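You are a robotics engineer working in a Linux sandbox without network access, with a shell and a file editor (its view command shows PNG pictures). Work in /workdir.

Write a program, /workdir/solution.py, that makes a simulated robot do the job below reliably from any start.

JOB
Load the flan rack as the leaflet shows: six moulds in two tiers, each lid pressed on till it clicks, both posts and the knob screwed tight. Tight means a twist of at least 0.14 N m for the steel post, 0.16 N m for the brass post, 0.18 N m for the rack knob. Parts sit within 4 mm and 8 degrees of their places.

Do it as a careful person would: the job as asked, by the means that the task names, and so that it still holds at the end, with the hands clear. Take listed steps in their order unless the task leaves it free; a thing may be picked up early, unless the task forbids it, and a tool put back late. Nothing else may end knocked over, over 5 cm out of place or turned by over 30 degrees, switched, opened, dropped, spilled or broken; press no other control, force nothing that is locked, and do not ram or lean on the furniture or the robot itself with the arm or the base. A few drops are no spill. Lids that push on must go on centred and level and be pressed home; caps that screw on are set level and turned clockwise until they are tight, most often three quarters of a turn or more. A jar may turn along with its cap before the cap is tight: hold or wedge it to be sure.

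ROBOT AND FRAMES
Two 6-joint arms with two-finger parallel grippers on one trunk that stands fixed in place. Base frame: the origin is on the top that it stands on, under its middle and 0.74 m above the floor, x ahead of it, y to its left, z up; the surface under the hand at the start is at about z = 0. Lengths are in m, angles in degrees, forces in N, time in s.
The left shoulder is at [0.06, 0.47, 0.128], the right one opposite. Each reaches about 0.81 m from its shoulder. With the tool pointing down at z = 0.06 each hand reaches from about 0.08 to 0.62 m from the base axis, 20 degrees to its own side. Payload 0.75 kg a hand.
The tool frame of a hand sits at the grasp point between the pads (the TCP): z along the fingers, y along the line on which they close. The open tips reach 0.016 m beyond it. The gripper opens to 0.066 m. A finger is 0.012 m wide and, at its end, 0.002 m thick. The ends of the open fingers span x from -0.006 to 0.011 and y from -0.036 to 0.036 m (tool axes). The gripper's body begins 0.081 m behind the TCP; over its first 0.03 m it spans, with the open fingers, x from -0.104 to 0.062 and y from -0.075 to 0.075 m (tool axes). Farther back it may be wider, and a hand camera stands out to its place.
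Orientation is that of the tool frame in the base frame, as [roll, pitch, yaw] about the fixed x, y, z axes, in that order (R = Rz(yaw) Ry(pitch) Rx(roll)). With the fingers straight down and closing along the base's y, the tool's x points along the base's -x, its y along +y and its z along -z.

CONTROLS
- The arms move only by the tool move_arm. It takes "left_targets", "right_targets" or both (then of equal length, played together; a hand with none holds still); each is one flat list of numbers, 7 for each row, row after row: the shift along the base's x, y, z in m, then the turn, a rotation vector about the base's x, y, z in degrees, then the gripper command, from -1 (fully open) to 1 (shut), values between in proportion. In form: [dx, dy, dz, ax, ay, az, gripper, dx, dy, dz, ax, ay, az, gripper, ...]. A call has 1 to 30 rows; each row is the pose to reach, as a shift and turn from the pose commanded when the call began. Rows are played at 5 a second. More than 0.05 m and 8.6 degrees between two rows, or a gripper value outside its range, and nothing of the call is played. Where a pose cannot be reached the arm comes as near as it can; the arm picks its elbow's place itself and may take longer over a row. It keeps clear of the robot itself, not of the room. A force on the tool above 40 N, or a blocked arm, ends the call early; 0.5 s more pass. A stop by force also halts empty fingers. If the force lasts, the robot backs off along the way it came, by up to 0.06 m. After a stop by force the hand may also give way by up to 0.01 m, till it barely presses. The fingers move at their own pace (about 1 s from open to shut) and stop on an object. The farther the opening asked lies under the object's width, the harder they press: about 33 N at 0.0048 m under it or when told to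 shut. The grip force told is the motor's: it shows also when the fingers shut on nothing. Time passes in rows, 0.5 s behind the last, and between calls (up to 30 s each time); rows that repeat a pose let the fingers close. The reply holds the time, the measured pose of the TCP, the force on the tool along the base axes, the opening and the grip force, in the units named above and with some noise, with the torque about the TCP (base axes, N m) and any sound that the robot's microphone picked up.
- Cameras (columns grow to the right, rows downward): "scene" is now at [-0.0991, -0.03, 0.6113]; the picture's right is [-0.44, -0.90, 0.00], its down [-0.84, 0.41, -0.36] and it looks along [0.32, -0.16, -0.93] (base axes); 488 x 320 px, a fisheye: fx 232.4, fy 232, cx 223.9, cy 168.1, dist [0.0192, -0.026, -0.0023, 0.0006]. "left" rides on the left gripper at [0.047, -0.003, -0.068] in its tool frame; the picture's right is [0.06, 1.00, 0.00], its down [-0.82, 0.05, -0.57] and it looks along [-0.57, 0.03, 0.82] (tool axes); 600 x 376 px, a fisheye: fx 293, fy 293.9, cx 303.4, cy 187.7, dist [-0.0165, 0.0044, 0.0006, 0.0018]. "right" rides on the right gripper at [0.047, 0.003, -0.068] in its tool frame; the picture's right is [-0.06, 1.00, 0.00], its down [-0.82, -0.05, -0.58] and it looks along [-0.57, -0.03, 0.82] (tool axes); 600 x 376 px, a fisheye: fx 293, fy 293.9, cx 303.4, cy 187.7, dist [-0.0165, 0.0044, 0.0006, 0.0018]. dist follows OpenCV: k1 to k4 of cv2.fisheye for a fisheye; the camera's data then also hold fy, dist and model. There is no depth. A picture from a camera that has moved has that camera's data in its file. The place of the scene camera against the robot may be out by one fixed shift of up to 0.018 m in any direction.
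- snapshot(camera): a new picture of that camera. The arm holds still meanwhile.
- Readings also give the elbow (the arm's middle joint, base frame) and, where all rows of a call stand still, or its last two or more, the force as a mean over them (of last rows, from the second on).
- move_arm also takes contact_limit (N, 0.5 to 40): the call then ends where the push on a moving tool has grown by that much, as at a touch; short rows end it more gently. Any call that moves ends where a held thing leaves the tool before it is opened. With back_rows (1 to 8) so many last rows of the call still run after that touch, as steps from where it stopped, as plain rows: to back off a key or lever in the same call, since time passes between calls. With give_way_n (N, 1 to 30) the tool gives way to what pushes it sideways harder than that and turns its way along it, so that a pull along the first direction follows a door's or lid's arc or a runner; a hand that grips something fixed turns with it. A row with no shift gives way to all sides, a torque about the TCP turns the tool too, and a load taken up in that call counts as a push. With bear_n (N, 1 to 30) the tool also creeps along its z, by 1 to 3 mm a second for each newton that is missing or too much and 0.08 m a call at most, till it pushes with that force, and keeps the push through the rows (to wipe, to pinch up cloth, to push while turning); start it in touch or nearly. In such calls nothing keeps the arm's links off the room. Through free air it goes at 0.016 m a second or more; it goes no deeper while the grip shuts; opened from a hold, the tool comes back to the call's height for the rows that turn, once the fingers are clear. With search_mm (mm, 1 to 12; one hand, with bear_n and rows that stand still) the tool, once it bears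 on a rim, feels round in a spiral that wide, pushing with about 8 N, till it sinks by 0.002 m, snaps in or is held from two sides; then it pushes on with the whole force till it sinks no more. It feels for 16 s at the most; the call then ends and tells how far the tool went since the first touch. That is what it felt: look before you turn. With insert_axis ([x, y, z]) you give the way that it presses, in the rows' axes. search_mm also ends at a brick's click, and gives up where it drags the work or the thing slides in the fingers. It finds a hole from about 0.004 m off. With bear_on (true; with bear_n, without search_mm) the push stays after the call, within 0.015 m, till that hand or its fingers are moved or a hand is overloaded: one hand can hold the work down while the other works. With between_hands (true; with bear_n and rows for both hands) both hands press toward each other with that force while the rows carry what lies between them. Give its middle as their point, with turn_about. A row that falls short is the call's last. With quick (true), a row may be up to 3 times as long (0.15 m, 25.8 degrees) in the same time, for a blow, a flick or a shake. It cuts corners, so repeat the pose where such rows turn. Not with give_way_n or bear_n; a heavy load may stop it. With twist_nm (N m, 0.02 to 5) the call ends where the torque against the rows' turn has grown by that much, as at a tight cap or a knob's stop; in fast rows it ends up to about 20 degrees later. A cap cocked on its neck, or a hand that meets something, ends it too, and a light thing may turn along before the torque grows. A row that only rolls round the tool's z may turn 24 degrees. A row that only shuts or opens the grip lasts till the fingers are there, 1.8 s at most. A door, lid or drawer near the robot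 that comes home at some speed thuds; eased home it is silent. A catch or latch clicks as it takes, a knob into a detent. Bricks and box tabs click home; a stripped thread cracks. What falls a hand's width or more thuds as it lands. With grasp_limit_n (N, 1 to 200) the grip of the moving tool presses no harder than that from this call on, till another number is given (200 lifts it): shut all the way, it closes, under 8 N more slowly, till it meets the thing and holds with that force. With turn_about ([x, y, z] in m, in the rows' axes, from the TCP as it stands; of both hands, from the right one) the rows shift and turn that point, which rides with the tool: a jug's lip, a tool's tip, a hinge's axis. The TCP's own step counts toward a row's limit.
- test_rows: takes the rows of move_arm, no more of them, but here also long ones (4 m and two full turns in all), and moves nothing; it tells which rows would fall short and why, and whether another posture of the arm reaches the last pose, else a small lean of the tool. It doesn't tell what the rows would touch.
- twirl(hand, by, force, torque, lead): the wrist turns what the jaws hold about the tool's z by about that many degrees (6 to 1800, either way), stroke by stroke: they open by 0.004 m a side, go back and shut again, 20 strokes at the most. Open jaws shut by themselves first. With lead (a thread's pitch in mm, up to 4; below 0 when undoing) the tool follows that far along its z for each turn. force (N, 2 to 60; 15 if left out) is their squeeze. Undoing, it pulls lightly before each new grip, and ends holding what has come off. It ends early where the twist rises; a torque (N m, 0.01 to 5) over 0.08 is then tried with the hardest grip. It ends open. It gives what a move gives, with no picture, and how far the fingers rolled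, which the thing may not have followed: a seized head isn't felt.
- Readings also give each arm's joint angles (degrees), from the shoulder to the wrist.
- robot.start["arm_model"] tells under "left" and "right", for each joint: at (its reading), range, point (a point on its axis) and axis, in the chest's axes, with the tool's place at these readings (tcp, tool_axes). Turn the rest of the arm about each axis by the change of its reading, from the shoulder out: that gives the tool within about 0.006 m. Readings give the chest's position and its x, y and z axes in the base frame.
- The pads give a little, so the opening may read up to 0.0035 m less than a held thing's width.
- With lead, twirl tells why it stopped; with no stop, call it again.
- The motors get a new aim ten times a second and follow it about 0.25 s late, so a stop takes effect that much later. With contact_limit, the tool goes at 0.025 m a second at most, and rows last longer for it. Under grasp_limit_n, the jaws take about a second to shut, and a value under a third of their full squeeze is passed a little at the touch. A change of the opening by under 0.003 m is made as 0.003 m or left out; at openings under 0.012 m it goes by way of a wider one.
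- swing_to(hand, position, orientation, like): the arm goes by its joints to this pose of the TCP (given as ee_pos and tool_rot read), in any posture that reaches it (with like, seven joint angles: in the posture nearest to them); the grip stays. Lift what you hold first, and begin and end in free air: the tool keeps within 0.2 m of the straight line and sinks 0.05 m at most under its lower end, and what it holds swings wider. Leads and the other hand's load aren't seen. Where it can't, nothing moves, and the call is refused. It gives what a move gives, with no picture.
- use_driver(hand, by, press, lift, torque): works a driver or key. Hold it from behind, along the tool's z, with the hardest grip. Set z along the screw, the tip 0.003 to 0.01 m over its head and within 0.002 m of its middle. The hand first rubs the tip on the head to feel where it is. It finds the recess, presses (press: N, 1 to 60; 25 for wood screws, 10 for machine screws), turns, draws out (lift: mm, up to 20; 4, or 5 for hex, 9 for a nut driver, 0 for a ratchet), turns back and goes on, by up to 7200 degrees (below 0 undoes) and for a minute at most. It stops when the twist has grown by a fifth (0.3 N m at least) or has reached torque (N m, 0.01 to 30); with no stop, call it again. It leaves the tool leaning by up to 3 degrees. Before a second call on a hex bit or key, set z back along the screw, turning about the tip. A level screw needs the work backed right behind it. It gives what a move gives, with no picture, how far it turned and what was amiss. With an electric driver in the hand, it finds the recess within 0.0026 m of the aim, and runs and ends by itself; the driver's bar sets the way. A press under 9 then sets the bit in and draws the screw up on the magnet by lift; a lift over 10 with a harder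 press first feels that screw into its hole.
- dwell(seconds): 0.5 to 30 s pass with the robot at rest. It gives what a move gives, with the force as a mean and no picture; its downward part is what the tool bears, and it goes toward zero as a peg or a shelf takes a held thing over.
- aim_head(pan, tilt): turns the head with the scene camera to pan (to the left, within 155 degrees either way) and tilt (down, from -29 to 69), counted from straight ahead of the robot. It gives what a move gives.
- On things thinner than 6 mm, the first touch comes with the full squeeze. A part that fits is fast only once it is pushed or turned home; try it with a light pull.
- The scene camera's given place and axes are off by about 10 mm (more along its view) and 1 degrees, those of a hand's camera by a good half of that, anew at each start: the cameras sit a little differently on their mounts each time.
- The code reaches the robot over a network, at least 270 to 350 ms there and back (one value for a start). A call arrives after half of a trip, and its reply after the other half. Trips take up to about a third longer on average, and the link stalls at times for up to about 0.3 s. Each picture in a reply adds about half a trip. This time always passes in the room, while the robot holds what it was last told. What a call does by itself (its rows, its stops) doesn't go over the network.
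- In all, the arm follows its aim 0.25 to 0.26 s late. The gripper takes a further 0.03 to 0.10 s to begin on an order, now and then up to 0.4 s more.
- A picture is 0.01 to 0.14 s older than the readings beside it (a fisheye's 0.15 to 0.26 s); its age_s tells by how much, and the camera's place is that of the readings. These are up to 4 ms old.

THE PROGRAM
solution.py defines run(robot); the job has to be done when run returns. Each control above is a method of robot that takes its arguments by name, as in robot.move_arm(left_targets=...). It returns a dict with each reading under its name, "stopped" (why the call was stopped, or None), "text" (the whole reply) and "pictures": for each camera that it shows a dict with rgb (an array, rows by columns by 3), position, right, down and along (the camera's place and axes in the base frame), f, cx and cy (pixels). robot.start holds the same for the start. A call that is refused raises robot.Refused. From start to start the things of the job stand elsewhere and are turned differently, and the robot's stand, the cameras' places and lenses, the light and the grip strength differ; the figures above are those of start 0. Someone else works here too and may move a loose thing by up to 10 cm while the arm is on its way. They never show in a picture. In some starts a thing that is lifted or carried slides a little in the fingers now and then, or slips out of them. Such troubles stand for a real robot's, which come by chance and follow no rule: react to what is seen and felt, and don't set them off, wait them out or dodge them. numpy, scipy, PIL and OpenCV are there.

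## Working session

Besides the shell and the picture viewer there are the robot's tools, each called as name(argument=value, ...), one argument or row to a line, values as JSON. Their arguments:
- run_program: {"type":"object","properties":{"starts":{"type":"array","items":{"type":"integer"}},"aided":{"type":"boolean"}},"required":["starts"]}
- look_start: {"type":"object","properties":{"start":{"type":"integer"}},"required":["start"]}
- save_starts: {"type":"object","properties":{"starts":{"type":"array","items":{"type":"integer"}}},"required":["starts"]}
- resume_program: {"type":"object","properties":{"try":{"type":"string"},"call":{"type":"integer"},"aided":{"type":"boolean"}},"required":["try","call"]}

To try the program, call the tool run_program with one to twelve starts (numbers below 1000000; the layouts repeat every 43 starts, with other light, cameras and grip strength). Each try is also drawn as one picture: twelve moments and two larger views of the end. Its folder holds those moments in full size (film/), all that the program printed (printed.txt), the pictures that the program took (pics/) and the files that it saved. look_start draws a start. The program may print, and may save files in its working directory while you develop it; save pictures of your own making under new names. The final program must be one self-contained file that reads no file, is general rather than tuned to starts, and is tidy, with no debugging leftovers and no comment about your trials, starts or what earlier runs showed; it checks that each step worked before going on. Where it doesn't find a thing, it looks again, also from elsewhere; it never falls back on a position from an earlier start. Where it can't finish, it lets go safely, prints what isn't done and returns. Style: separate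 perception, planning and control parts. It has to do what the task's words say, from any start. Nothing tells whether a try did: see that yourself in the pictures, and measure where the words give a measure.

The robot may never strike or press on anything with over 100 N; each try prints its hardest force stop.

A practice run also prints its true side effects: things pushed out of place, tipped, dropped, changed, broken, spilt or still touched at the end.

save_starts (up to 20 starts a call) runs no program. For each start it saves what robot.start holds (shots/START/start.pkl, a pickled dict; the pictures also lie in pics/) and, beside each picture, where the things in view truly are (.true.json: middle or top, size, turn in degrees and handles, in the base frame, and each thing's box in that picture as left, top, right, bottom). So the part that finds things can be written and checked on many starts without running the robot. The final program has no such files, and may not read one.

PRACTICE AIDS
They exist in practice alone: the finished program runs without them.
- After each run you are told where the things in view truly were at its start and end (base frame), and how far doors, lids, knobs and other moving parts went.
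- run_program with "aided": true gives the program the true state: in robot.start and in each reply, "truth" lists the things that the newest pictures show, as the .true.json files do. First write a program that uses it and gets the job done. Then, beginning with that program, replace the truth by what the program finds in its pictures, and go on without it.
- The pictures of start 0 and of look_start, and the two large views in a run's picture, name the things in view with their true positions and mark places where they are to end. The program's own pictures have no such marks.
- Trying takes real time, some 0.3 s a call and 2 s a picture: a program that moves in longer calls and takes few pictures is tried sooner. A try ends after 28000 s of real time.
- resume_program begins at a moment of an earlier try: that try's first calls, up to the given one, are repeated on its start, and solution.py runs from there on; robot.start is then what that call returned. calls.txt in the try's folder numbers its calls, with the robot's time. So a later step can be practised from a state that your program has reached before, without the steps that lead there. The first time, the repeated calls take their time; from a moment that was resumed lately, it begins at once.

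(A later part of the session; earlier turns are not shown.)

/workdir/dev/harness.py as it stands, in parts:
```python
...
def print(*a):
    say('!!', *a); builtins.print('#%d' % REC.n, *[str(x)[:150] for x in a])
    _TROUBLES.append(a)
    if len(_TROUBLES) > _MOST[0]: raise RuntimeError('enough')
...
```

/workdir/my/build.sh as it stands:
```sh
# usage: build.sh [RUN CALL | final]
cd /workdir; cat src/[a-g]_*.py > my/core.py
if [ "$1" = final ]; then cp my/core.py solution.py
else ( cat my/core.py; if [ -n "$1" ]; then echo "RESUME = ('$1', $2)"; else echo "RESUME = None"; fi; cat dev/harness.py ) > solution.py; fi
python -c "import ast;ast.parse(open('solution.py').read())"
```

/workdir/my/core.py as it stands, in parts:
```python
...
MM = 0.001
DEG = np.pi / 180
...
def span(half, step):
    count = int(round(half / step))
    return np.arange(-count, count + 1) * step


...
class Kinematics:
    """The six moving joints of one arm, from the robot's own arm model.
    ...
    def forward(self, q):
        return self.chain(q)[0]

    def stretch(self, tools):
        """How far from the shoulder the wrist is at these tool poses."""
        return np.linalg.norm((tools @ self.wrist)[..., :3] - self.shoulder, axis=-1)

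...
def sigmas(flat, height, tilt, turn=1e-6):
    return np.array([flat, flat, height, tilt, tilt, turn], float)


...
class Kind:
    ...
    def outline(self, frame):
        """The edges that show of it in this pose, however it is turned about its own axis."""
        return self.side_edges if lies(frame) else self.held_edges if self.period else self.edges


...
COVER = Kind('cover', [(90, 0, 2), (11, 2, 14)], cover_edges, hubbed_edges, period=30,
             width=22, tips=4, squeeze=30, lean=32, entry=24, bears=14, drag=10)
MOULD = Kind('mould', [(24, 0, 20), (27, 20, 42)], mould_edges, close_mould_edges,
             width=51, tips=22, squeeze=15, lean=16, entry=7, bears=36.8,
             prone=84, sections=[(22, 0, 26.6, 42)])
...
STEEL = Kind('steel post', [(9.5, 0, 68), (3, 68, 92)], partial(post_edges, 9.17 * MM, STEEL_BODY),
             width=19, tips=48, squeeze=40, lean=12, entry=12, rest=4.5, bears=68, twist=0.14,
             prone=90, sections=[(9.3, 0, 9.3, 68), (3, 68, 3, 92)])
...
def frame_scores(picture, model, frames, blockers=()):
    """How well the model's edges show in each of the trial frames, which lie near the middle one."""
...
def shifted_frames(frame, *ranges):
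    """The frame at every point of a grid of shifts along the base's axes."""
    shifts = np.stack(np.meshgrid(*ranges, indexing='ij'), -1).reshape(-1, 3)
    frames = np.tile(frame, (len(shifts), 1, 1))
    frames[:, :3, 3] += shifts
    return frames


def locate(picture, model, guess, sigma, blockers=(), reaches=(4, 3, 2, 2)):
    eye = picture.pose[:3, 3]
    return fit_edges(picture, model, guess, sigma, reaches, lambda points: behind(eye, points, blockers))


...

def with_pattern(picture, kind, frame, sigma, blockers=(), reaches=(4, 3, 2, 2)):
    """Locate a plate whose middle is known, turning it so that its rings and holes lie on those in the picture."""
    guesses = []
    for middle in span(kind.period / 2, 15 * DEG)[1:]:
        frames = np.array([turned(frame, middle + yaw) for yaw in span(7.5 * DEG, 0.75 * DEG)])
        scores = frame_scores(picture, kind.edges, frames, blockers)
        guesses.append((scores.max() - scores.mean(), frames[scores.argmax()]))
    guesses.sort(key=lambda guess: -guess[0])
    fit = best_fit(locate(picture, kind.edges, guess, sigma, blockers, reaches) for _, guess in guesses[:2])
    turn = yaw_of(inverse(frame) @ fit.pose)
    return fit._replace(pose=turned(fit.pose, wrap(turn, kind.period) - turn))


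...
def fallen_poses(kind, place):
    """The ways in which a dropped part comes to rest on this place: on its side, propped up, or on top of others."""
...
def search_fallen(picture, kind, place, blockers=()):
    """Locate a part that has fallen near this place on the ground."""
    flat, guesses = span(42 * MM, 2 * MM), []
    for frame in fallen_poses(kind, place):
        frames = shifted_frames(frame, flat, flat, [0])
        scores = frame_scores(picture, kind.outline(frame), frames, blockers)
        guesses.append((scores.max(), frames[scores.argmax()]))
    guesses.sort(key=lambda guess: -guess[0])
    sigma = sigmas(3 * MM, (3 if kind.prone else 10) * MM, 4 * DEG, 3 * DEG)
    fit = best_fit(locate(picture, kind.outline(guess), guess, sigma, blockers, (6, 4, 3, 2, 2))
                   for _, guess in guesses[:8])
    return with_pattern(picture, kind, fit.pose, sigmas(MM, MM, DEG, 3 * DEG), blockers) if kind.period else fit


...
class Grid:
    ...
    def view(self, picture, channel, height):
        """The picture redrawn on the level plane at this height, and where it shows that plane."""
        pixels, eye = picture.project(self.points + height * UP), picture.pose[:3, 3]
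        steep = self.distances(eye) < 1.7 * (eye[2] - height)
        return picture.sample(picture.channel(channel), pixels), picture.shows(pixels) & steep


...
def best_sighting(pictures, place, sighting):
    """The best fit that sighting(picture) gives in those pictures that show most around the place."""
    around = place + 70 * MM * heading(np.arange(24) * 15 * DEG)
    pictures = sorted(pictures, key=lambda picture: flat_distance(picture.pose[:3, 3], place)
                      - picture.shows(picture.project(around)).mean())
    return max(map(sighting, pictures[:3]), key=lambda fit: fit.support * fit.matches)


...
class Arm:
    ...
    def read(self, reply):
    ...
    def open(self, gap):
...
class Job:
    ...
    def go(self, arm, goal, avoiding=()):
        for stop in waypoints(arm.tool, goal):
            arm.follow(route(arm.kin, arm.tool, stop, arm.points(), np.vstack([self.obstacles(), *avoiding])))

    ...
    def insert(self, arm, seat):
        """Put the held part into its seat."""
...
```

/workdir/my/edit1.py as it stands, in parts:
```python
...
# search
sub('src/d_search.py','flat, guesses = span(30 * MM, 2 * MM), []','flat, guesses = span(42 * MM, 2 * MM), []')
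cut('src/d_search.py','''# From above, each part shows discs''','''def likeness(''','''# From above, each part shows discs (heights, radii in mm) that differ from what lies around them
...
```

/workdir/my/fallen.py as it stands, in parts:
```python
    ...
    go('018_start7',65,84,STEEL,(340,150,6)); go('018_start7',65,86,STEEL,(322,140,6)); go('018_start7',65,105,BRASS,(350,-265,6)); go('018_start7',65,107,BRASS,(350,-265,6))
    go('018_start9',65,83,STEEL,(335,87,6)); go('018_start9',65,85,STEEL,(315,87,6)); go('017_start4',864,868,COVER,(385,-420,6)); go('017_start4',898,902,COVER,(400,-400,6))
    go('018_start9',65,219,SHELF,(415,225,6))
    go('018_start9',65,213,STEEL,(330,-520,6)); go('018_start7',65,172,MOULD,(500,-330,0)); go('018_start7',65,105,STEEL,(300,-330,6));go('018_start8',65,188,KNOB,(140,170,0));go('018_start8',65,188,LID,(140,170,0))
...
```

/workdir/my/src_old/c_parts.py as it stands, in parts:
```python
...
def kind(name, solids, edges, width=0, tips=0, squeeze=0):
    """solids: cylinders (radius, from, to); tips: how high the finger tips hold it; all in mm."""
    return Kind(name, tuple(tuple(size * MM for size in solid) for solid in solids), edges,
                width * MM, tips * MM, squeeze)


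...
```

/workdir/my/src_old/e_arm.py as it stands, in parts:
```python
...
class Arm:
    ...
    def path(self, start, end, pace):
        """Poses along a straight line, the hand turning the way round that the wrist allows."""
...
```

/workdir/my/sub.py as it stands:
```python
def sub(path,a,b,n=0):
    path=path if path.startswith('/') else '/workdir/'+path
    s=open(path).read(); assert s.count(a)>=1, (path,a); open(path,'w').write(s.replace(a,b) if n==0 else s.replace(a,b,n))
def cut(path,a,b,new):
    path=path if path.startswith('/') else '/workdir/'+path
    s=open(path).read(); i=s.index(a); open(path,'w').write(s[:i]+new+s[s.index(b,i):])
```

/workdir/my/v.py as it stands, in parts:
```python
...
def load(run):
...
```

run_program(
  starts=[10,11],
  aided=true,
)

```text
start 10: the program ran to its end; ended at 1042 s after 422 calls; force stops 0; side effects: none; picture: runs/019_start10/film.png
truly, at the start (base frame, m): flan rack base middle [0.291, -0.072, 0.013], turned 104.0 degrees; flan mould middle [0.233, 0.34, 0.027], turned -90.0 degrees; flan mould middle [0.123, 0.229, 0.021], turned -59.0 degrees; flan mould middle [0.233, 0.199, 0.027], turned -21.0 degrees; flan mould middle [0.298, 0.1, 0.027], turned -90.0 degrees; flan mould middle [0.384, 0.1, 0.027], turned -90.0 degrees; flan mould middle [0.468, 0.1, 0.027], turned -90.0 degrees; rack shelf middle [0.406, 0.282, 0.013], turned -90.0 degrees; rack cover middle [0.406, -0.422, 0.013], turned -90.0 degrees; mould lid middle [0.254, -0.471, 0.017], turned 93.0 degrees; mould lid middle [0.233, -0.39, 0.017], turned -90.0 degrees; mould lid middle [0.131, -0.296, 0.011], turned -8.0 degrees; mould lid middle [0.298, -0.24, 0.017], turned -90.0 degrees; mould lid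 middle [0.384, -0.24, 0.017], turned -90.0 degrees; mould lid middle [0.468, -0.24, 0.017], turned -90.0 degrees; steel post middle [0.312, 0.168, 0.052], turned -90.0 degrees
truly, at the end (base frame, m): flan rack base middle [0.291, -0.072, 0.013], turned 104.0 degrees; flan mould middle [0.233, 0.342, 0.027], turned -90.0 degrees; flan mould middle [0.123, 0.229, 0.021], turned -59.0 degrees; flan mould middle [0.233, 0.201, 0.027], turned -21.0 degrees; flan mould middle [0.298, 0.102, 0.027], turned -90.0 degrees; flan mould middle [0.345, -0.059, 0.035], turned -104.0 degrees; flan mould middle [0.468, 0.102, 0.027], turned -90.0 degrees; rack shelf middle [0.406, 0.284, 0.013], turned -90.0 degrees; rack cover middle [0.406, -0.422, 0.013], turned -90.0 degrees; mould lid middle [0.254, -0.471, 0.017], turned 93.0 degrees; mould lid middle [0.233, -0.39, 0.017], turned -90.0 degrees; mould lid middle [0.131, -0.296, 0.011], turned -8.0 degrees; mould lid middle [0.298, -0.24, 0.017], turned -90.0 degrees; mould lid middle [0.384, -0.24, 0.017], turned -90.0 degrees; mould lid middle [0.468, -0.24, 0.017], turned -90.0 degrees; steel post middle [0.482, -0.003, 0.046], turned 92.0 degrees
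#110 Trouble: test drop.
#205 Trouble: neither hand can bring the steel post to its place.
#248 Trouble: no steel post is in view.
#290 Trouble: no steel post is in view.
#332 Trouble: no steel post is in view.
#378 Trouble: the right arm cannot reach there.
#421 Trouble: no steel post is in view.
#422 Not done: put on a steel post, put on a shelf, put on a brass post, put on a cover, put on a knob.

start 11: the program ran to its end; ended at 1580 s after 639 calls; force stops 0; side effects: none; picture: runs/019_start11/film.png
truly, at the start (base frame, m): flan rack base middle [0.295, -0.072, 0.013], turned 179.0 degrees; flan mould middle [0.113, 0.264, 0.021], turned 115.0 degrees; flan mould middle [0.242, 0.351, 0.027], turned -76.0 degrees; flan mould middle [0.233, 0.16, 0.027], turned -90.0 degrees; flan mould middle [0.298, 0.1, 0.027], turned -90.0 degrees; flan mould middle [0.383, 0.121, 0.027], turned 162.0 degrees; flan mould middle [0.468, 0.1, 0.027], turned -90.0 degrees; rack shelf middle [0.406, 0.282, 0.013], turned -90.0 degrees; rack cover middle [0.406, -0.422, 0.013], turned -90.0 degrees; mould lid middle [0.233, -0.48, 0.017], turned -90.0 degrees; mould lid middle [0.257, -0.391, 0.017], turned -120.0 degrees; mould lid middle [0.233, -0.3, 0.017], turned -90.0 degrees; mould lid middle [0.298, -0.24, 0.017], turned -90.0 degrees; mould lid middle [0.383, -0.231, 0.017], turned 133.0 degrees; mould lid middle [0.468, -0.24, 0.017], turned -90.0 degrees; steel post middle [0.312, 0.168, 0.052], turned -90.0 degrees
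truly, at the end (base frame, m): flan rack base middle [0.295, -0.072, 0.013], turned 179.0 degrees; flan mould middle [0.117, 0.249, 0.024], turned 154.0 degrees; flan mould middle [0.242, 0.351, 0.027], turned -76.0 degrees; flan mould middle [0.229, 0.16, 0.027], turned -87.0 degrees; flan mould middle [0.298, 0.1, 0.027], turned -90.0 degrees; flan mould middle [0.343, -0.101, 0.035], turned 92.0 degrees; flan mould middle [0.468, 0.1, 0.027], turned -90.0 degrees; rack shelf middle [0.406, 0.282, 0.013], turned -90.0 degrees; rack cover middle [0.406, -0.422, 0.013], turned -90.0 degrees; mould lid middle [0.233, -0.48, 0.017], turned -90.0 degrees; mould lid middle [0.257, -0.391, 0.017], turned -120.0 degrees; mould lid middle [0.233, -0.3, 0.017], turned -90.0 degrees; mould lid middle [0.298, -0.24, 0.017], turned -90.0 degrees; mould lid middle [0.383, -0.231, 0.017], turned 133.0 degrees; mould lid middle [0.468, -0.24, 0.017], turned -90.0 degrees; steel post middle [0.281, 0.202, 0.016], turned 49.0 degrees
#84 Trouble: test drop.
#191 Trouble: test drop.
#235 Trouble: the steel post is not where it was seen.
#281 Trouble: the steel post is not where it was seen.
#327 Trouble: the steel post is not where it was seen.
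#373 Trouble: the steel post is not where it was seen.
#417 Trouble: the steel post is not where it was seen.
#461 Trouble: the steel post is not where it was seen.
#505 Trouble: the steel post is not where it was seen.
#551 Trouble: the steel post is not where it was seen.
#595 Trouble: neither hand can set the steel post right.
#639 Trouble: the steel post is not where it was seen.
ve exception, another exception occurred:

Traceback (most recent call last):
  File "solution.py", line 2294, in run
    try: _job(REC)
         ~~~~^^^^^
  File "solution.py", line 2121, in run
    job.work()
    ~~~~~~~~^^
  File "solution.py", line 2205, in outer
    r = inner(self, *a, **kw)
  File "solution.py", line 2108, in work
    print('Trouble: %s.' % trouble)
    ~~~~~^^^^^^^^^^^^^^^^^^^^^^^^^^
  File "solution.py", line 2155, in print
    if len(_TROUBLES) > _MOST[0]: raise RuntimeError('enough')
                                  ^^^^^^^^^^^^^^^^^^^^^^^^^^^^
RuntimeError: enough
```

```bash
cd /workdir; cat my/t.sh; grep -v "settle\|dip \|roll " runs/019_start10/trace.txt | cut -c1-260 | sed -n 1,200p | awk -F'[# ]' '$2>=100' | head -70
```

```text
# t.sh RUN FROM TO : trace between two calls, rolls folded
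awk -v a=$2 -v b=$3 '{n=substr($1,2)+0} n>=a&&n<=b' /workdir/runs/$1/trace.txt | awk '/ roll /{printf "%s%s/%s ", (r?"":"      "), $3,$5; r=1; next} {if(r)print ""; r=0; print}' | sed 's/  */ /g; s/\[ /[/g' | cut -c1-${4:-200}
#104      shut gap 17.90 N 30.70
#105   took left steel post at [ 305.9  167.7    6.2] lean 0 yaw -50 cost 0 true [ 312.  168.] z 27.0 tilt 0 yaw -90.0
#110 dropped steel post [] true [ 330.  160.] z 2.0 tilt 90 yaw -111.0
#110 !! Trouble: test drop.
#151      sight_rack rack shot 139 sup 0.75 182 d [ 3.6  0.8  2.5] [-0.2 -0.5 -0.8]
#151      sight_rack rack shot 141 sup 0.76 239 d [ 4.8  1.6  2.7] [ 0.  -0.2 -0.9]
#151      sight_rack rack shot 118 sup 0.88 231 d [ 0.6  0.7  0.9] [ 0.2 -0.1 -0. ]
#151   stock cover [ 406. -422.    6.]; shelf [ 404.  280.    6.]; mould [ 464.  100.    6.]; mould [ 294.  100.    6.]; mould [ 230.  198.    6.]; mould [ 226.  338.    6.]; mould [ 122.  230.    0.]; lid [ 298. -240.    6.]; lid [ 386. -240.    6.]; lid [ 46
#151 === t 327 cpu 51 put on a steel post 5
#151   choose left steel post at [ 294.  170.    6.] lean 0 yaw -50 cost 0 spot [138. -54.] seat [285.9 -72.2  12.6]
#154      sight steel post shot 154 sup 0.18 18 d [ 4.9 -1.  -4.4] [-0.1  0.2  0. ]
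#154      search_fallen steel post shot 154 sup 0.52 62 d [ 54.2 -13.4   8.2] [-32.6 -91.4   0.6]
#154   refound [ 305.1  171.6    4.8] axis [-93.7  32.6 -12.3] q [52.2  5.4 98.3 -1.  74.1 -1.2] true [ 330.  160.] z 2.0 tilt 90 yaw -111.0
#154 === t 350 cpu 59 put on a steel post 5
#154   choose left steel post at [ 348.2  156.6   14.2] lean 58 yaw 161 cost 450 spot [ 390.   26.] seat [285.9 -72.2  12.6]
#157      sight steel post shot 157 sup 0.35 42 d [ 0.5 -1.1 -1.8] [-0.2 -0.7 -1.8]
#157      search_fallen steel post shot 157 sup 0.54 64 d [ 41.1 -17.6   9.1] [-31.8 -85.8  -0.4]
#157   refound [ 303.2  170.2    4.3] axis [-93.6  35.1  -2.6] q [ 69.4   0.1 137.3 -65.9  30.  -78.7] true [ 330.  160.] z 2.0 tilt 90 yaw -111.0
#159      sight steel post shot 159 sup 0.43 47 d [ 0.4  1.9  0.9] [ 0.9  2.4  0.5]
#159   refound [ 303.5  171.8    5.2] axis [-93.9  34.3   1.8] q [ 64.1   1.1 132.9 -50.5  27.7 -99.1] true [ 330.  160.] z 2.0 tilt 90 yaw -111.0
#167      shut gap 18.20 N 30.90
#168   took left steel post at [ 346.7  156.    14.7] lean 58 yaw 160 cost 289 true [ 332.  164.] z 75.0 tilt 90 yaw -111.0
#171      sight_held steel post shot 171 sup 0.37 34 d [  1.3   1.  -11. ] [ 2.7 -0.4  0. ]
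#173   release: foot [388.2  22.6  -0.5] tilt 0.7 q [  41.5   24.7  109.4  101.7   33.4 -128.1] true [ 388.   44.] z -1.0 tilt 137 yaw -12.0
#176   laid down [('steel post', 85)]
#176 === t 414 cpu 68 put on a steel post 5
#176   choose left steel post at [ 390.   26.    0.] lean 0 yaw -50 cost 3 spot [138. -54.] seat [285.9 -72.2  12.6]
#179      sight steel post shot 179 sup 0.36 38 d [ 2.1  4.9 -4.8] [-0.1 -0.2  0. ]
#179      search_fallen steel post shot 179 sup 0.57 69 d [-20.4 -43.5   7.2] [-93.8   3.9  -0.6]
#179   refound [371.9  28.3  -2.3] axis [ 4.9 99.6 -6.8] q [53.8 45.7 35.2 -0.6 97.1 -0.5] true [ 374.   32.] z -4.0 tilt 85 yaw -180.0
#179 === t 422 cpu 75 put on a steel post 5
#179   choose left steel post at [369.6 -17.5   7.2] lean 58 yaw 87 cost 296 spot [ 472.    2.] seat [285.9 -72.2  12.6]
#181      sight steel post shot 181 sup 0.47 56 d [ 1.6  1.5  0.5] [ 0.2 -0.   0.4]
#181      search_fallen steel post shot 181 sup 0.45 50 d [ -0.5 -44.5   8.2] [-94.2  -2.4  -0.9]
#181   refound [373.2  29.8  -1.8] axis [ 4.2 99.7 -6.5] q [ 43.   25.4  97.   42.2  39.6  97.9] true [ 374.   32.] z -4.0 tilt 85 yaw -180.0
#183      sight steel post shot 183 sup 0.45 49 d [ 0.   1.7  1.1] [ 1.1  0.   1.4]
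#183   refound [372.   31.6  -0.7] axis [ 1.7 99.9 -4.7] q [ 44.4  26.9  96.3  41.9  37.8  98.9] true [ 374.   32.] z -4.0 tilt 85 yaw -180.0
#196      shut gap 18.20 N 30.50
#197   took left steel post at [371.2 -14.4   8.8] lean 58 yaw 89 cost 257 true [ 383.   38.] z 59.0 tilt 84 yaw 176.0
#200      sight_held steel post shot 200 sup 0.41 43 d [-1.5  3.8 -0.8] [ 2.1 -0.3 -0. ]
#202   release: foot [472.6   0.1  -0.2] tilt 0.5 q [ 59.   36.1  90.5 -94.8  28.5 108.2] true [ 475.    0.] z 0.0 tilt 9 yaw 93.0
#205   laid down []
#205 === t 485 cpu 82 put on a steel post 5
#205 !! Trouble: neither hand can bring the steel post to its place.
#248      sight_rack rack shot 236 sup 0.77 206 d [ 2.6  0.3  1.8] [-0.3 -0.2 -0.8]
#248      sight_rack rack shot 215 sup 0.78 197 d [-0.6 -0.2 -0.2] [ 0.   0.1 -0. ]
#248      sight_rack rack shot 238 sup 0.78 216 d [ 3.9  0.4  1.3] [-0.2 -0.2 -0.6]
#248   stock cover [ 408. -422.    6.]; shelf [ 404.  284.    6.]; mould [ 226.  340.    6.]; mould [ 294.  102.    6.]; mould [ 466.  102.    6.]; mould [ 230.  200.    6.]; mould [ 116.  228.    0.]; lid [ 384. -240.    6.]; lid [ 298. -240.    6.]; lid [ 46
#248 === t 577 cpu 102 put on a steel post 5
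#248 !! Trouble: no steel post is in view.
#290      sight_rack rack shot 278 sup 0.78 210 d [-1.1 -0.3  0.6] [-0.2 -0.  -0.1]
#290      sight_rack rack shot 280 sup 0.76 228 d [ 0.5  0.1  0.3] [ 0.  -0.1 -0.1]
#290      sight_rack rack shot 259 sup 0.72 239 d [-1.6 -1.3 -1.2] [-0.   0.1  0.5]
#290   stock cover [ 408. -420.    6.]; shelf [ 404.  284.    6.]; mould [ 294.  102.    6.]; mould [ 228.  340.    6.]; mould [ 464.  102.    6.]; mould [ 228.  200.    6.]; mould [ 116.  228.    0.]; lid [ 384. -240.    6.]; lid [ 298. -240.    6.]; lid [ 46
#290 === t 683 cpu 122 put on a steel post 5
#290 !! Trouble: no steel post is in view.
#332      sight_rack rack shot 320 sup 0.77 187 d [ 0.7  1.2  1.9] [-0.1 -0.2 -0.6]
#332      sight_rack rack shot 322 sup 0.75 233 d [ 2.1  1.3  1.7] [-0.1 -0.  -0.7]
#332      sight_rack rack shot 299 sup 0.78 212 d [-2.4  1.1  0.2] [ 0.4  0.1  0.2]
#332   stock cover [ 408. -420.    6.]; shelf [ 406.  284.    6.]; mould [ 464.  102.    6.]; mould [ 294.  102.    6.]; mould [ 226.  340.    6.]; mould [ 230.  200.    6.]; mould [ 120.  230.    0.]; lid [ 298. -240.    6.]; lid [ 386. -240.    6.]; lid [ 47
#332 === t 790 cpu 143 put on a steel post 5
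#332 !! Trouble: no steel post is in view.
#374      sight_rack rack shot 362 sup 0.79 213 d [-1.9 -0.2  0.2] [-0.   0.   0.2]
#374      sight_rack rack shot 364 sup 0.77 212 d [-0.3  0.3 -0.8] [ 0.2 -0.1  0. ]
#374      sight_rack rack shot 341 sup 0.79 201 d [-4.7 -0.6 -2. ] [ 0.4  0.2  0.8]
#374   stock cover [ 408. -422.    6.]; shelf [ 406.  284.    6.]; mould [ 226.  340.    6.]; mould [ 294.  102.    6.]; mould [ 466.  102.    6.]; mould [ 228.  200.    6.]; mould [ 116.  228.    0.]; lid [ 384. -240.    6.]; lid [ 298. -240.    6.]; lid [ 46
#374 === t 896 cpu 163 put on a steel post 5
#374   choose right steel post at [ -24. -382.    0.] lean 0 yaw 130 cost 70 spot None seat [288.4 -71.9  14.6]
#376      sight_rack rack shot 376 sup 0.71 143 d [ 0.6 -0.1 -1.2] [-0.1  0.2 -0.1]
#376   preview seat shift [ 0.  0.  0.]
```

```bash
cd /workdir && grep -v "settle\|dip \|roll " runs/019_start11/trace.txt | cut -c1-230 | sed 's/stock .*\(knob.*\) base.*/stock ... \1/' | awk -F'[# ]' '$2>=80 && $2<=290' | grep -v sight_rack | head -70
```

```text
#84 dropped mould [] true [ 117.  249.] z -9.0 tilt 83 yaw 154.0
#84 !! Trouble: test drop.
#126   stock cover [ 416. -414.    6.]; shelf [ 414.  284.    6.]; mould [ 474.  106.    6.]; mould [ 390.  126.    6.]; mould [ 304.  104.    6.]; mould [ 244.  354.    6.]; mould [ 238.  164.    6.]; lid [ 478. -232.    6.]; lid
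#126 === t 291 cpu 52 put on a mould 6
#126   choose left mould at [ 390.  126.    6.] lean 0 yaw -50 cost 0 spot [ 150.   52.] seat [348.8 -94.2  15.9]
#129      sight mould shot 129 sup 0.76 55 d [-1.1 -1.   0. ] [-0.1 -0.1 -0. ]
#131      sight mould shot 131 sup 0.74 53 d [-0.  -0.1  0.4] [-0.1 -0.   0. ]
#135      shut gap 50.90 N 12.50
#136   took left mould at [ 386.9  124.9    6.4] lean 0 yaw -40 cost 0 true [ 383.  121.] z 25.0 tilt 0 yaw 162.0
#138      sight_held mould shot 138 sup 0.66 61 d [ 0.1  0.5  0.6] [ 0.  -0.3  0. ]
#140   release: foot [ 149.9   51.1    0.3] tilt 0.4 q [78.6 22.3 96.5  0.2 61.2 -2.5] true [ 145.   50.] z 0.0 tilt 0 yaw 122.0
#143   laid down [('flan mould', 83)]
#143 === t 344 cpu 54 put on a mould 6
#143   choose right mould at [ 150.   52.    0.] lean 0 yaw 80 cost 0 spot None seat [348.8 -94.2  15.9]
#146   preview seat shift [ 0. -0. -0.]
#148      sight mould shot 148 sup 0.74 53 d [ 0.1  1.8 -4.2] [-0.3  0.   0. ]
#150      sight mould shot 150 sup 0.47 34 d [ 0.  -0.6  0.8] [-0.3  0.2  0. ]
#156      shut gap 50.90 N 12.40
#157   took right mould at [152.1  55.2  -3.3] lean 0 yaw 80 cost 0 true [ 144.   52.] z 18.0 tilt 0 yaw 122.0
#159      sight_held mould shot 159 sup 0.70 56 d [ 0.1  0.5  0.4] [ 0.3  0.3 -0. ]
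#168   lowered [-0.1 -1.1 -0.7] [] 
#168   release: foot [350.7 -97.1  13.7] tilt 1.2 q [53.9 29.7 81.8 -5.9 72.4  7.1] true [ 343. -101.] z 14.0 tilt 0 yaw 92.0 r 56.1 ang -0.1 dyaw -87.0 base [295. -72.] 179.0
#173      sight mould shot 173 sup 0.67 48 d [-1.1 -0.7  0.3] [-0.1 -0.   0. ]
#173   placed true [ 343. -101.] z 14.0 tilt 0 yaw 92.0 r 56.1 ang -0.1 dyaw -87.0 base [295. -72.] 179.0
#173 === t 396 cpu 56 put on a steel post 5
#173   choose left steel post at [ 316.  170.    6.] lean 0 yaw -50 cost 0 spot [ 150.   52.] seat [303.  -67.   14.1]
#176      sight steel post shot 176 sup 0.75 76 d [ 1.2 -0.4  1. ] [ 0.  0. -0.]
#178      sight steel post shot 178 sup 0.78 83 d [ 0.1 -0.6  0.1] [-0.3 -0.  -0. ]
#185      shut gap 17.90 N 33.10
#186   took left steel post at [ 315.3  170.9    7.2] lean 0 yaw -50 cost 0 true [ 311.  169.] z 27.0 tilt 1 yaw -90.0
#191 dropped steel post [] true [ 281.  202.] z 5.0 tilt 90 yaw 49.0
#191 !! Trouble: test drop.
#232   stock cover [ 416. -416.    6.]; shelf [ 414.  286.    6.]; mould [ 474.  106.    6.]; mould [ 244.  354.    6.]; mould [ 234.  164.    6.]; mould [ 304.  104.    6.]; lid [ 306. -234.    6.]; lid [ 478. -234.    6.]; lid [
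#232 === t 513 cpu 77 put on a steel post 5
#232   choose left steel post at [ 118.  252.    0.] lean 0 yaw -80 cost 49 spot [ 148.   54.] seat [298.6 -63.   15.9]
#235      sight steel post shot 235 sup 0.35 37 d [-4.4  1.6 -3.4] [-0.3 -0.1  0. ]
#235      search_fallen steel post shot 235 sup 0.63 36 d [  2.6 -52.3   9.5] [-94.5 -17.5   0.9]
#235 !! Trouble: the steel post is not where it was seen.
#276   stock cover [ 416. -416.    6.]; shelf [ 414.  288.    6.]; mould [ 474.  106.    6.]; mould [ 234.  164.    6.]; mould [ 244.  354.    6.]; mould [ 304.  104.    6.]; lid [ 306. -234.    6.]; lid [ 392. -224.    6.]; lid [
#276 === t 632 cpu 102 put on a steel post 5
#276   choose left steel post at [ 120.  252.    0.] lean 0 yaw -70 cost 49 spot [ 150.   54.] seat [299.6 -65.7  14.9]
#279      sight steel post shot 279 sup 0.39 42 d [ 5.7  5.1  3.3] [ 0.  -0.2 -0. ]
#279      search_fallen steel post shot 279 sup 0.32 30 d [-40.5  -6.1   7.3] [-33.3  78.   -1.3]
#281      sight steel post shot 281 sup 0.24 25 d [ 4.   2.  -1.5] [-0.   0.2  0. ]
#281 !! Trouble: the steel post is not where it was seen.
```

```bash
cd /workdir && cat my/v.py | head -60; grep "stock" runs/019_start11/trace.txt | sed 's/lid [^;]*; //g' | cut -c1-420 | sed -n 2,3p;  python my/v.py 019_start 10:154,10:157,10:159,10:171,10:179,10:181,11:235,11:279 3 1
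```

```text
"""v.py RUN shots [cols zoom [x0,y0,x1,y1]] : pictures (turned upright) with the fitted edges."""
import os,sys,pickle,cv2,numpy as np
sys.path.insert(0,'/workdir/my')
def load(run):
    out=[]
    with open('/workdir/runs/%s/log.pkl'%run,'rb') as f:
        while True:
            try: x=pickle.load(f)
            except Exception: break
            out.append(x)
    files = sorted((f for f in os.listdir('/workdir/runs/%s/pics' % run) if f.endswith('.png') and not f.startswith('000')), key=lambda f: int(f.split('_')[0]))
    shots = [p for x in out if x['kind'] == 'call' for p in ((x.get('r') or {}).get('pictures') or {}).values() if 'path' not in p]
    for p, f in zip(shots[::-1], files[::-1]): p['path'] = '/workdir/runs/%s/pics/%s' % (run, f)
    return out,{l['n']:l for l in out if l['kind']=='call'}
def data_of(C,n):
    p=list(C[n]['r']['pictures'].values())[0]
    return dict(p,rgb=cv2.imread(p['path'])[...,::-1])
def sheet(ims,cols,out='/workdir/my/a.png'):
    h=max(i.shape[0] for i in ims); w=max(i.shape[1] for i in ims)
    ims=[cv2.copyMakeBorder(i,0,h-i.shape[0],0,w-i.shape[1],0) for i in ims]
    while len(ims)%cols: ims.append(0*ims[0])
    cv2.imwrite(out,np.vstack([np.hstack(ims[i:i+cols]) for i in range(0,len(ims),cols)]))
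def draw(rgb,sets,label,zoom,box=None):
    x0,y0,x1,y1=box or (0,0,rgb.shape[1],rgb.shape[0])
    im=cv2.resize(np.ascontiguousarray(rgb[y0:y1,x0:x1,::-1]).astype(np.float32),None,fx=zoom,fy=zoom,interpolation=cv2.INTER_CUBIC).clip(0,255)
    im=(255*(im/255)**.8).astype(np.uint8)
    for px,col in zip(sets,[(255,255,0),(255,0,255),(0,255,0),(0,255,255)]*9):
        for u in (px-[x0,y0]+.5)*zoom-.5: cv2.circle(im,tuple(u.round().astype(int).clip(-9999,9999).tolist()),1,col,-1)
    im=np.ascontiguousarray(im[::-1,::-1]); cv2.putText(im,label,(4,16),0,.55,(0,255,255),2); return im
if __name__=='__main__':
    a=sys.argv; ims=[]; zoom=float(a[4]) if len(a)>4 else 1.1; box=tuple(map(int,a[5].split(','))) if len(a)>5 else None; logs={}
    for item in a[2].split(','):
        run,n=(a[1]+item.split(':')[0],item.split(':')[1]) if ':' in item else (a[1],item)
        bare=n.endswith('b'); n=int(n.rstrip('b'))
        if run not in logs: logs[run]=load(run)
        L,C=logs[run]; F=[] if bare else [l for l in L if l['kind']=='fit' and l['shot']==n]
        ims.append(draw(data_of(C,n)['rgb'],[l['pixels'] for l in F],item+' '+' '.join('%.2f'%l['fit'][1] for l in F),zoom,box))
    sheet(ims,int(a[3]) if len(a)>3 else 3)
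#126   stock cover [ 416. -414.    6.]; shelf [ 414.  284.    6.]; mould [ 474.  106.    6.]; mould [ 390.  126.    6.]; mould [ 304.  104.    6.]; mould [ 244.  354.    6.]; mould [ 238.  164.    6.]; brass post [ 318. -300.    6.]; knob [ 424. -290.    6.]; steel post [ 316.  170.    6.]; mould [ 118.  252.    0.] base [300.5 -65.7   1.9] -30.51 offsets [-0.8 -0.1  0.3  0.1 -0.2 -0.1] [-1.8 -0.1 -0.6  5.7 -1.7 -4.6
#232   stock cover [ 416. -416.    6.]; shelf [ 414.  286.    6.]; mould [ 474.  106.    6.]; mould [ 244.  354.    6.]; mould [ 234.  164.    6.]; mould [ 304.  104.    6.]; brass post [ 318. -300.    6.]; knob [ 424. -292.    6.]; steel post [ 118.  252.    0.]; mould [ 120.  236.    0.] base [298.6 -62.9   1.9] -30.40 offsets [-0.8 -0.1  0.3  0.1 -0.2 -0.1] [-1.8 -0.1 -0.6  5.7 -1.7 -4.6]
```

View /workdir/my/a.png

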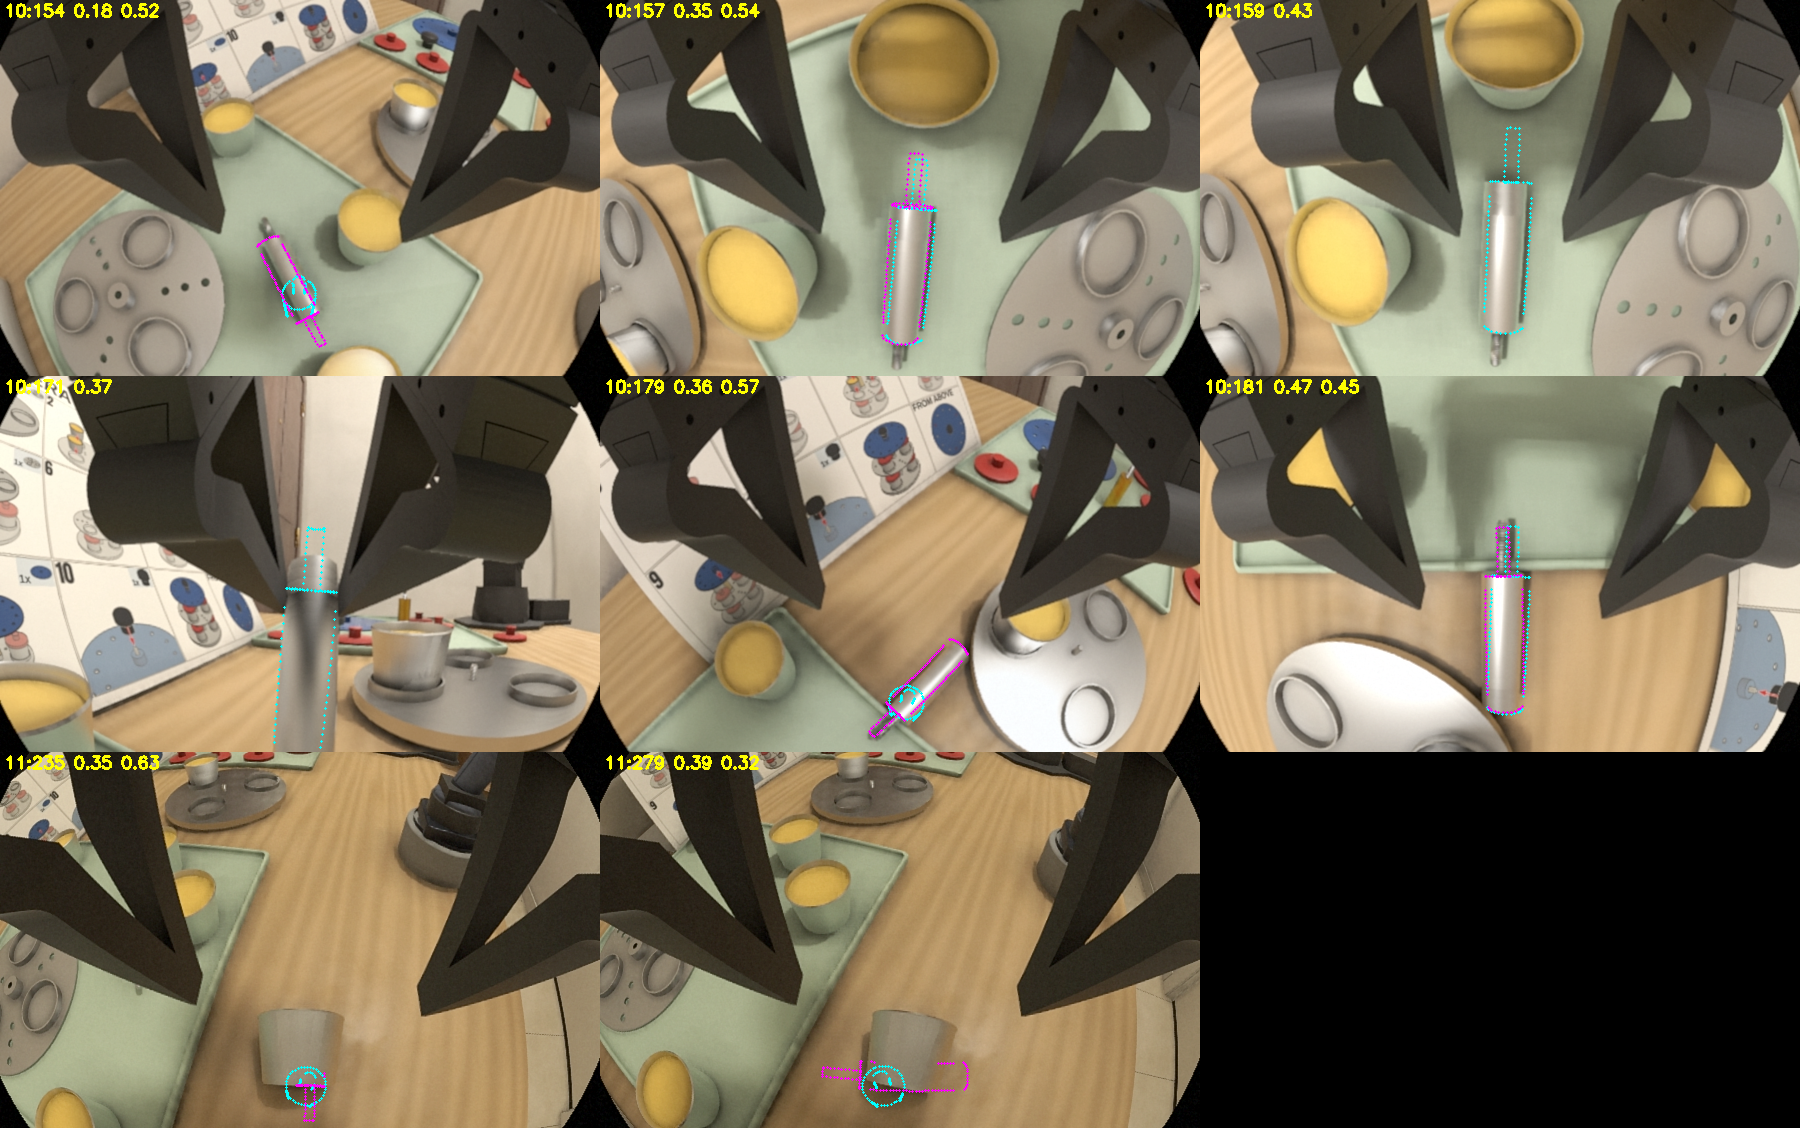

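```bash
cd /workdir && python - <<'E'
import sys; sys.path.insert(0,'my')
from sub import *
cut('src/d_search.py','''    flat, guesses = span(42''','''    return with_pattern(picture, kind, fit.pose, sigmas(MM, MM, DEG''','''    def likeliest(frame):
        frames = shifted_frames(frame, flat, flat, [0])
        scores = frame_scores(picture, kind.outline(frame), frames, blockers)
        return scores.max(), frames[scores.argmax()]

    flat, sigma = span(42 * MM, 2 * MM), sigmas(3 * MM, (3 if kind.prone else 10) * MM, 4 * DEG, 3 * DEG)
    guesses = [max(map(likeliest, alike), key=lambda guess: guess[0])[1]
               for alike in np.array_split(fallen_poses(kind, place), 24)]
    fit = fullest_fit(locate(picture, kind.outline(guess), guess, sigma, blockers, (6, 4, 3, 2, 2)) for guess in guesses)
''')
sub('src/d_search.py','''def with_pattern(''','''def fullest_fit(fits):
    """The best of fits that differ in how much of the part they have in view."""
    return max(fits, key=lambda fit: fit.support * fit.matches)


def with_pattern(''')
sub('src/d_search.py','return max(map(sighting, pictures[:3]), key=lambda fit: fit.support * fit.matches)','return fullest_fit(map(sighting, pictures[:3]))')
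E
sh my/build.sh; cat >> my/fallen.py <<'E'
E
python - <<'E'
s=open('/workdir/my/fallen.py').read()
s=s.replace("    go('018_start9',65,219","    go('019_start10',151,154,STEEL,(294,170,6)); go('019_start10',151,157,STEEL,(305,171,5)); go('019_start10',151,159,STEEL,(305,171,5)); go('019_start10',176,179,STEEL,(390,26,0)); go('019_start10',176,181,STEEL,(372,28,0)); go('019_start11',232,235,MOULD,(118,252,0)); go('019_start11',232,279,MOULD,(120,236,0))\n    #go('018_start9',65,219").replace("; go('017_start4',898,902,COVER,(400,-400,6))","")
open('/workdir/my/fallen.py','w').write(s)
E
python my/fallen.py; python - <<'E'
import sys,pickle; sys.path.insert(0,'/workdir/my')
from core import *
st=pickle.load(open('/workdir/shots/3/start.pkl','rb'))
k=Kinematics(st['arm_model']['left'],np.array(st['chest position'])); print(k.low/DEG,k.high/DEG)
for e in(120,140,150,160): print(e,k.stretch(k.forward(np.r_[k.home[:2],e*DEG,k.home[3:]])))
E
```

```text
018_start8 85 steel post 8.1s sup 0.59 72 [ 334.4  139.8   10.4] tilt 93 az -52 upright 0.20
018_start8 87 steel post 8.1s sup 0.49 54 [ 318.7  157.8    5.9] tilt 85 az 129 upright 0.15
018_start8 188 mould 6.7s sup 0.77 101 [155.6 119.2  -5.4] tilt 83 az -104 upright 0.00
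018_start8 190 mould 6.7s sup 0.61 86 [155.  118.6  -4.6] tilt 84 az -103 upright 0.00
018_start7 84 steel post 7.9s sup 0.69 86 [ 328.2  137.1   10.2] tilt 93 az -53 upright 0.15
018_start7 86 steel post 7.1s sup 0.65 72 [ 329.1  136.1    6.4] tilt 91 az -53 upright 0.00
018_start7 105 brass post 7.4s sup 0.66 76 [ 330.5 -268.3    7.3] tilt 91 az -142 upright 0.19
018_start7 107 brass post 7.2s sup 0.76 52 [ 349.  -254.     6.5] tilt 89 az 38 upright 0.19
018_start9 83 steel post 7.0s sup 0.82 103 [ 322.5   88.4    6.1] tilt 88 az -55 upright 0.14
018_start9 85 steel post 6.3s sup 0.43 40 [ 325.2   72.4    4.2] tilt 93 az 123 upright 0.15
017_start4 868 cover 13.7s sup 0.65 124 [ 401.6 -409.3    5.1] tilt 11 az -121 upright 0.10
019_start10 154 steel post 6.9s sup 0.52 62 [ 305.1  171.6    4.8] tilt 97 az 161 upright 0.11
019_start10 157 steel post 7.0s sup 0.54 68 [ 325.7  161.8    2.5] tilt 88 az -21 upright 0.17
019_start10 159 steel post 6.9s sup 0.75 95 [ 325.1  161.2    8.6] tilt 93 az -20 upright 0.22
019_start10 179 steel post 7.0s sup 0.57 69 [371.9  28.3  -2.3] tilt 94 az 87 upright 0.13
019_start10 181 steel post 7.2s sup 0.51 63 [371.9   6.2  -1.3] tilt 87 az -92 upright 0.23
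019_start11 235 mould 5.6s sup 0.77 76 [119.  249.1  -4.3] tilt 83 az -79 upright 0.00
019_start11 279 mould 5.9s sup 0.84 82 [119.1 249.   -4.6] tilt 83 az -79 upright 0.00
018_start9 213 steel post 6.8s sup 0.48 60 [ 362.7 -565.6    7.5] tilt 91 az -1 upright 0.25
018_start7 172 mould 5.1s sup 0.74 82 [ 480.  -308.6   -4. ] tilt 82 az -1 upright 0.00
018_start7 105 steel post 7.0s sup 0.30 38 [ 305.2 -288.1    9.1] tilt 89 az -143 upright 0.00
018_start8 188 knob 4.8s sup 0.58 22 [160.6 149.5  -4.5] tilt 72 az -107 upright 0.00
018_start8 188 lid 3.3s sup 0.08 6 [148.6 135.7  -0.1] tilt 28 az 148 upright 0.00
[-175. -104.    2. -175. -105. -175.] [175.  70. 178. 175. 126. 175.]
120 0.3529179028852893
140 0.26205016883811744
150 0.2134545495071277
160 0.16324477845657176
```

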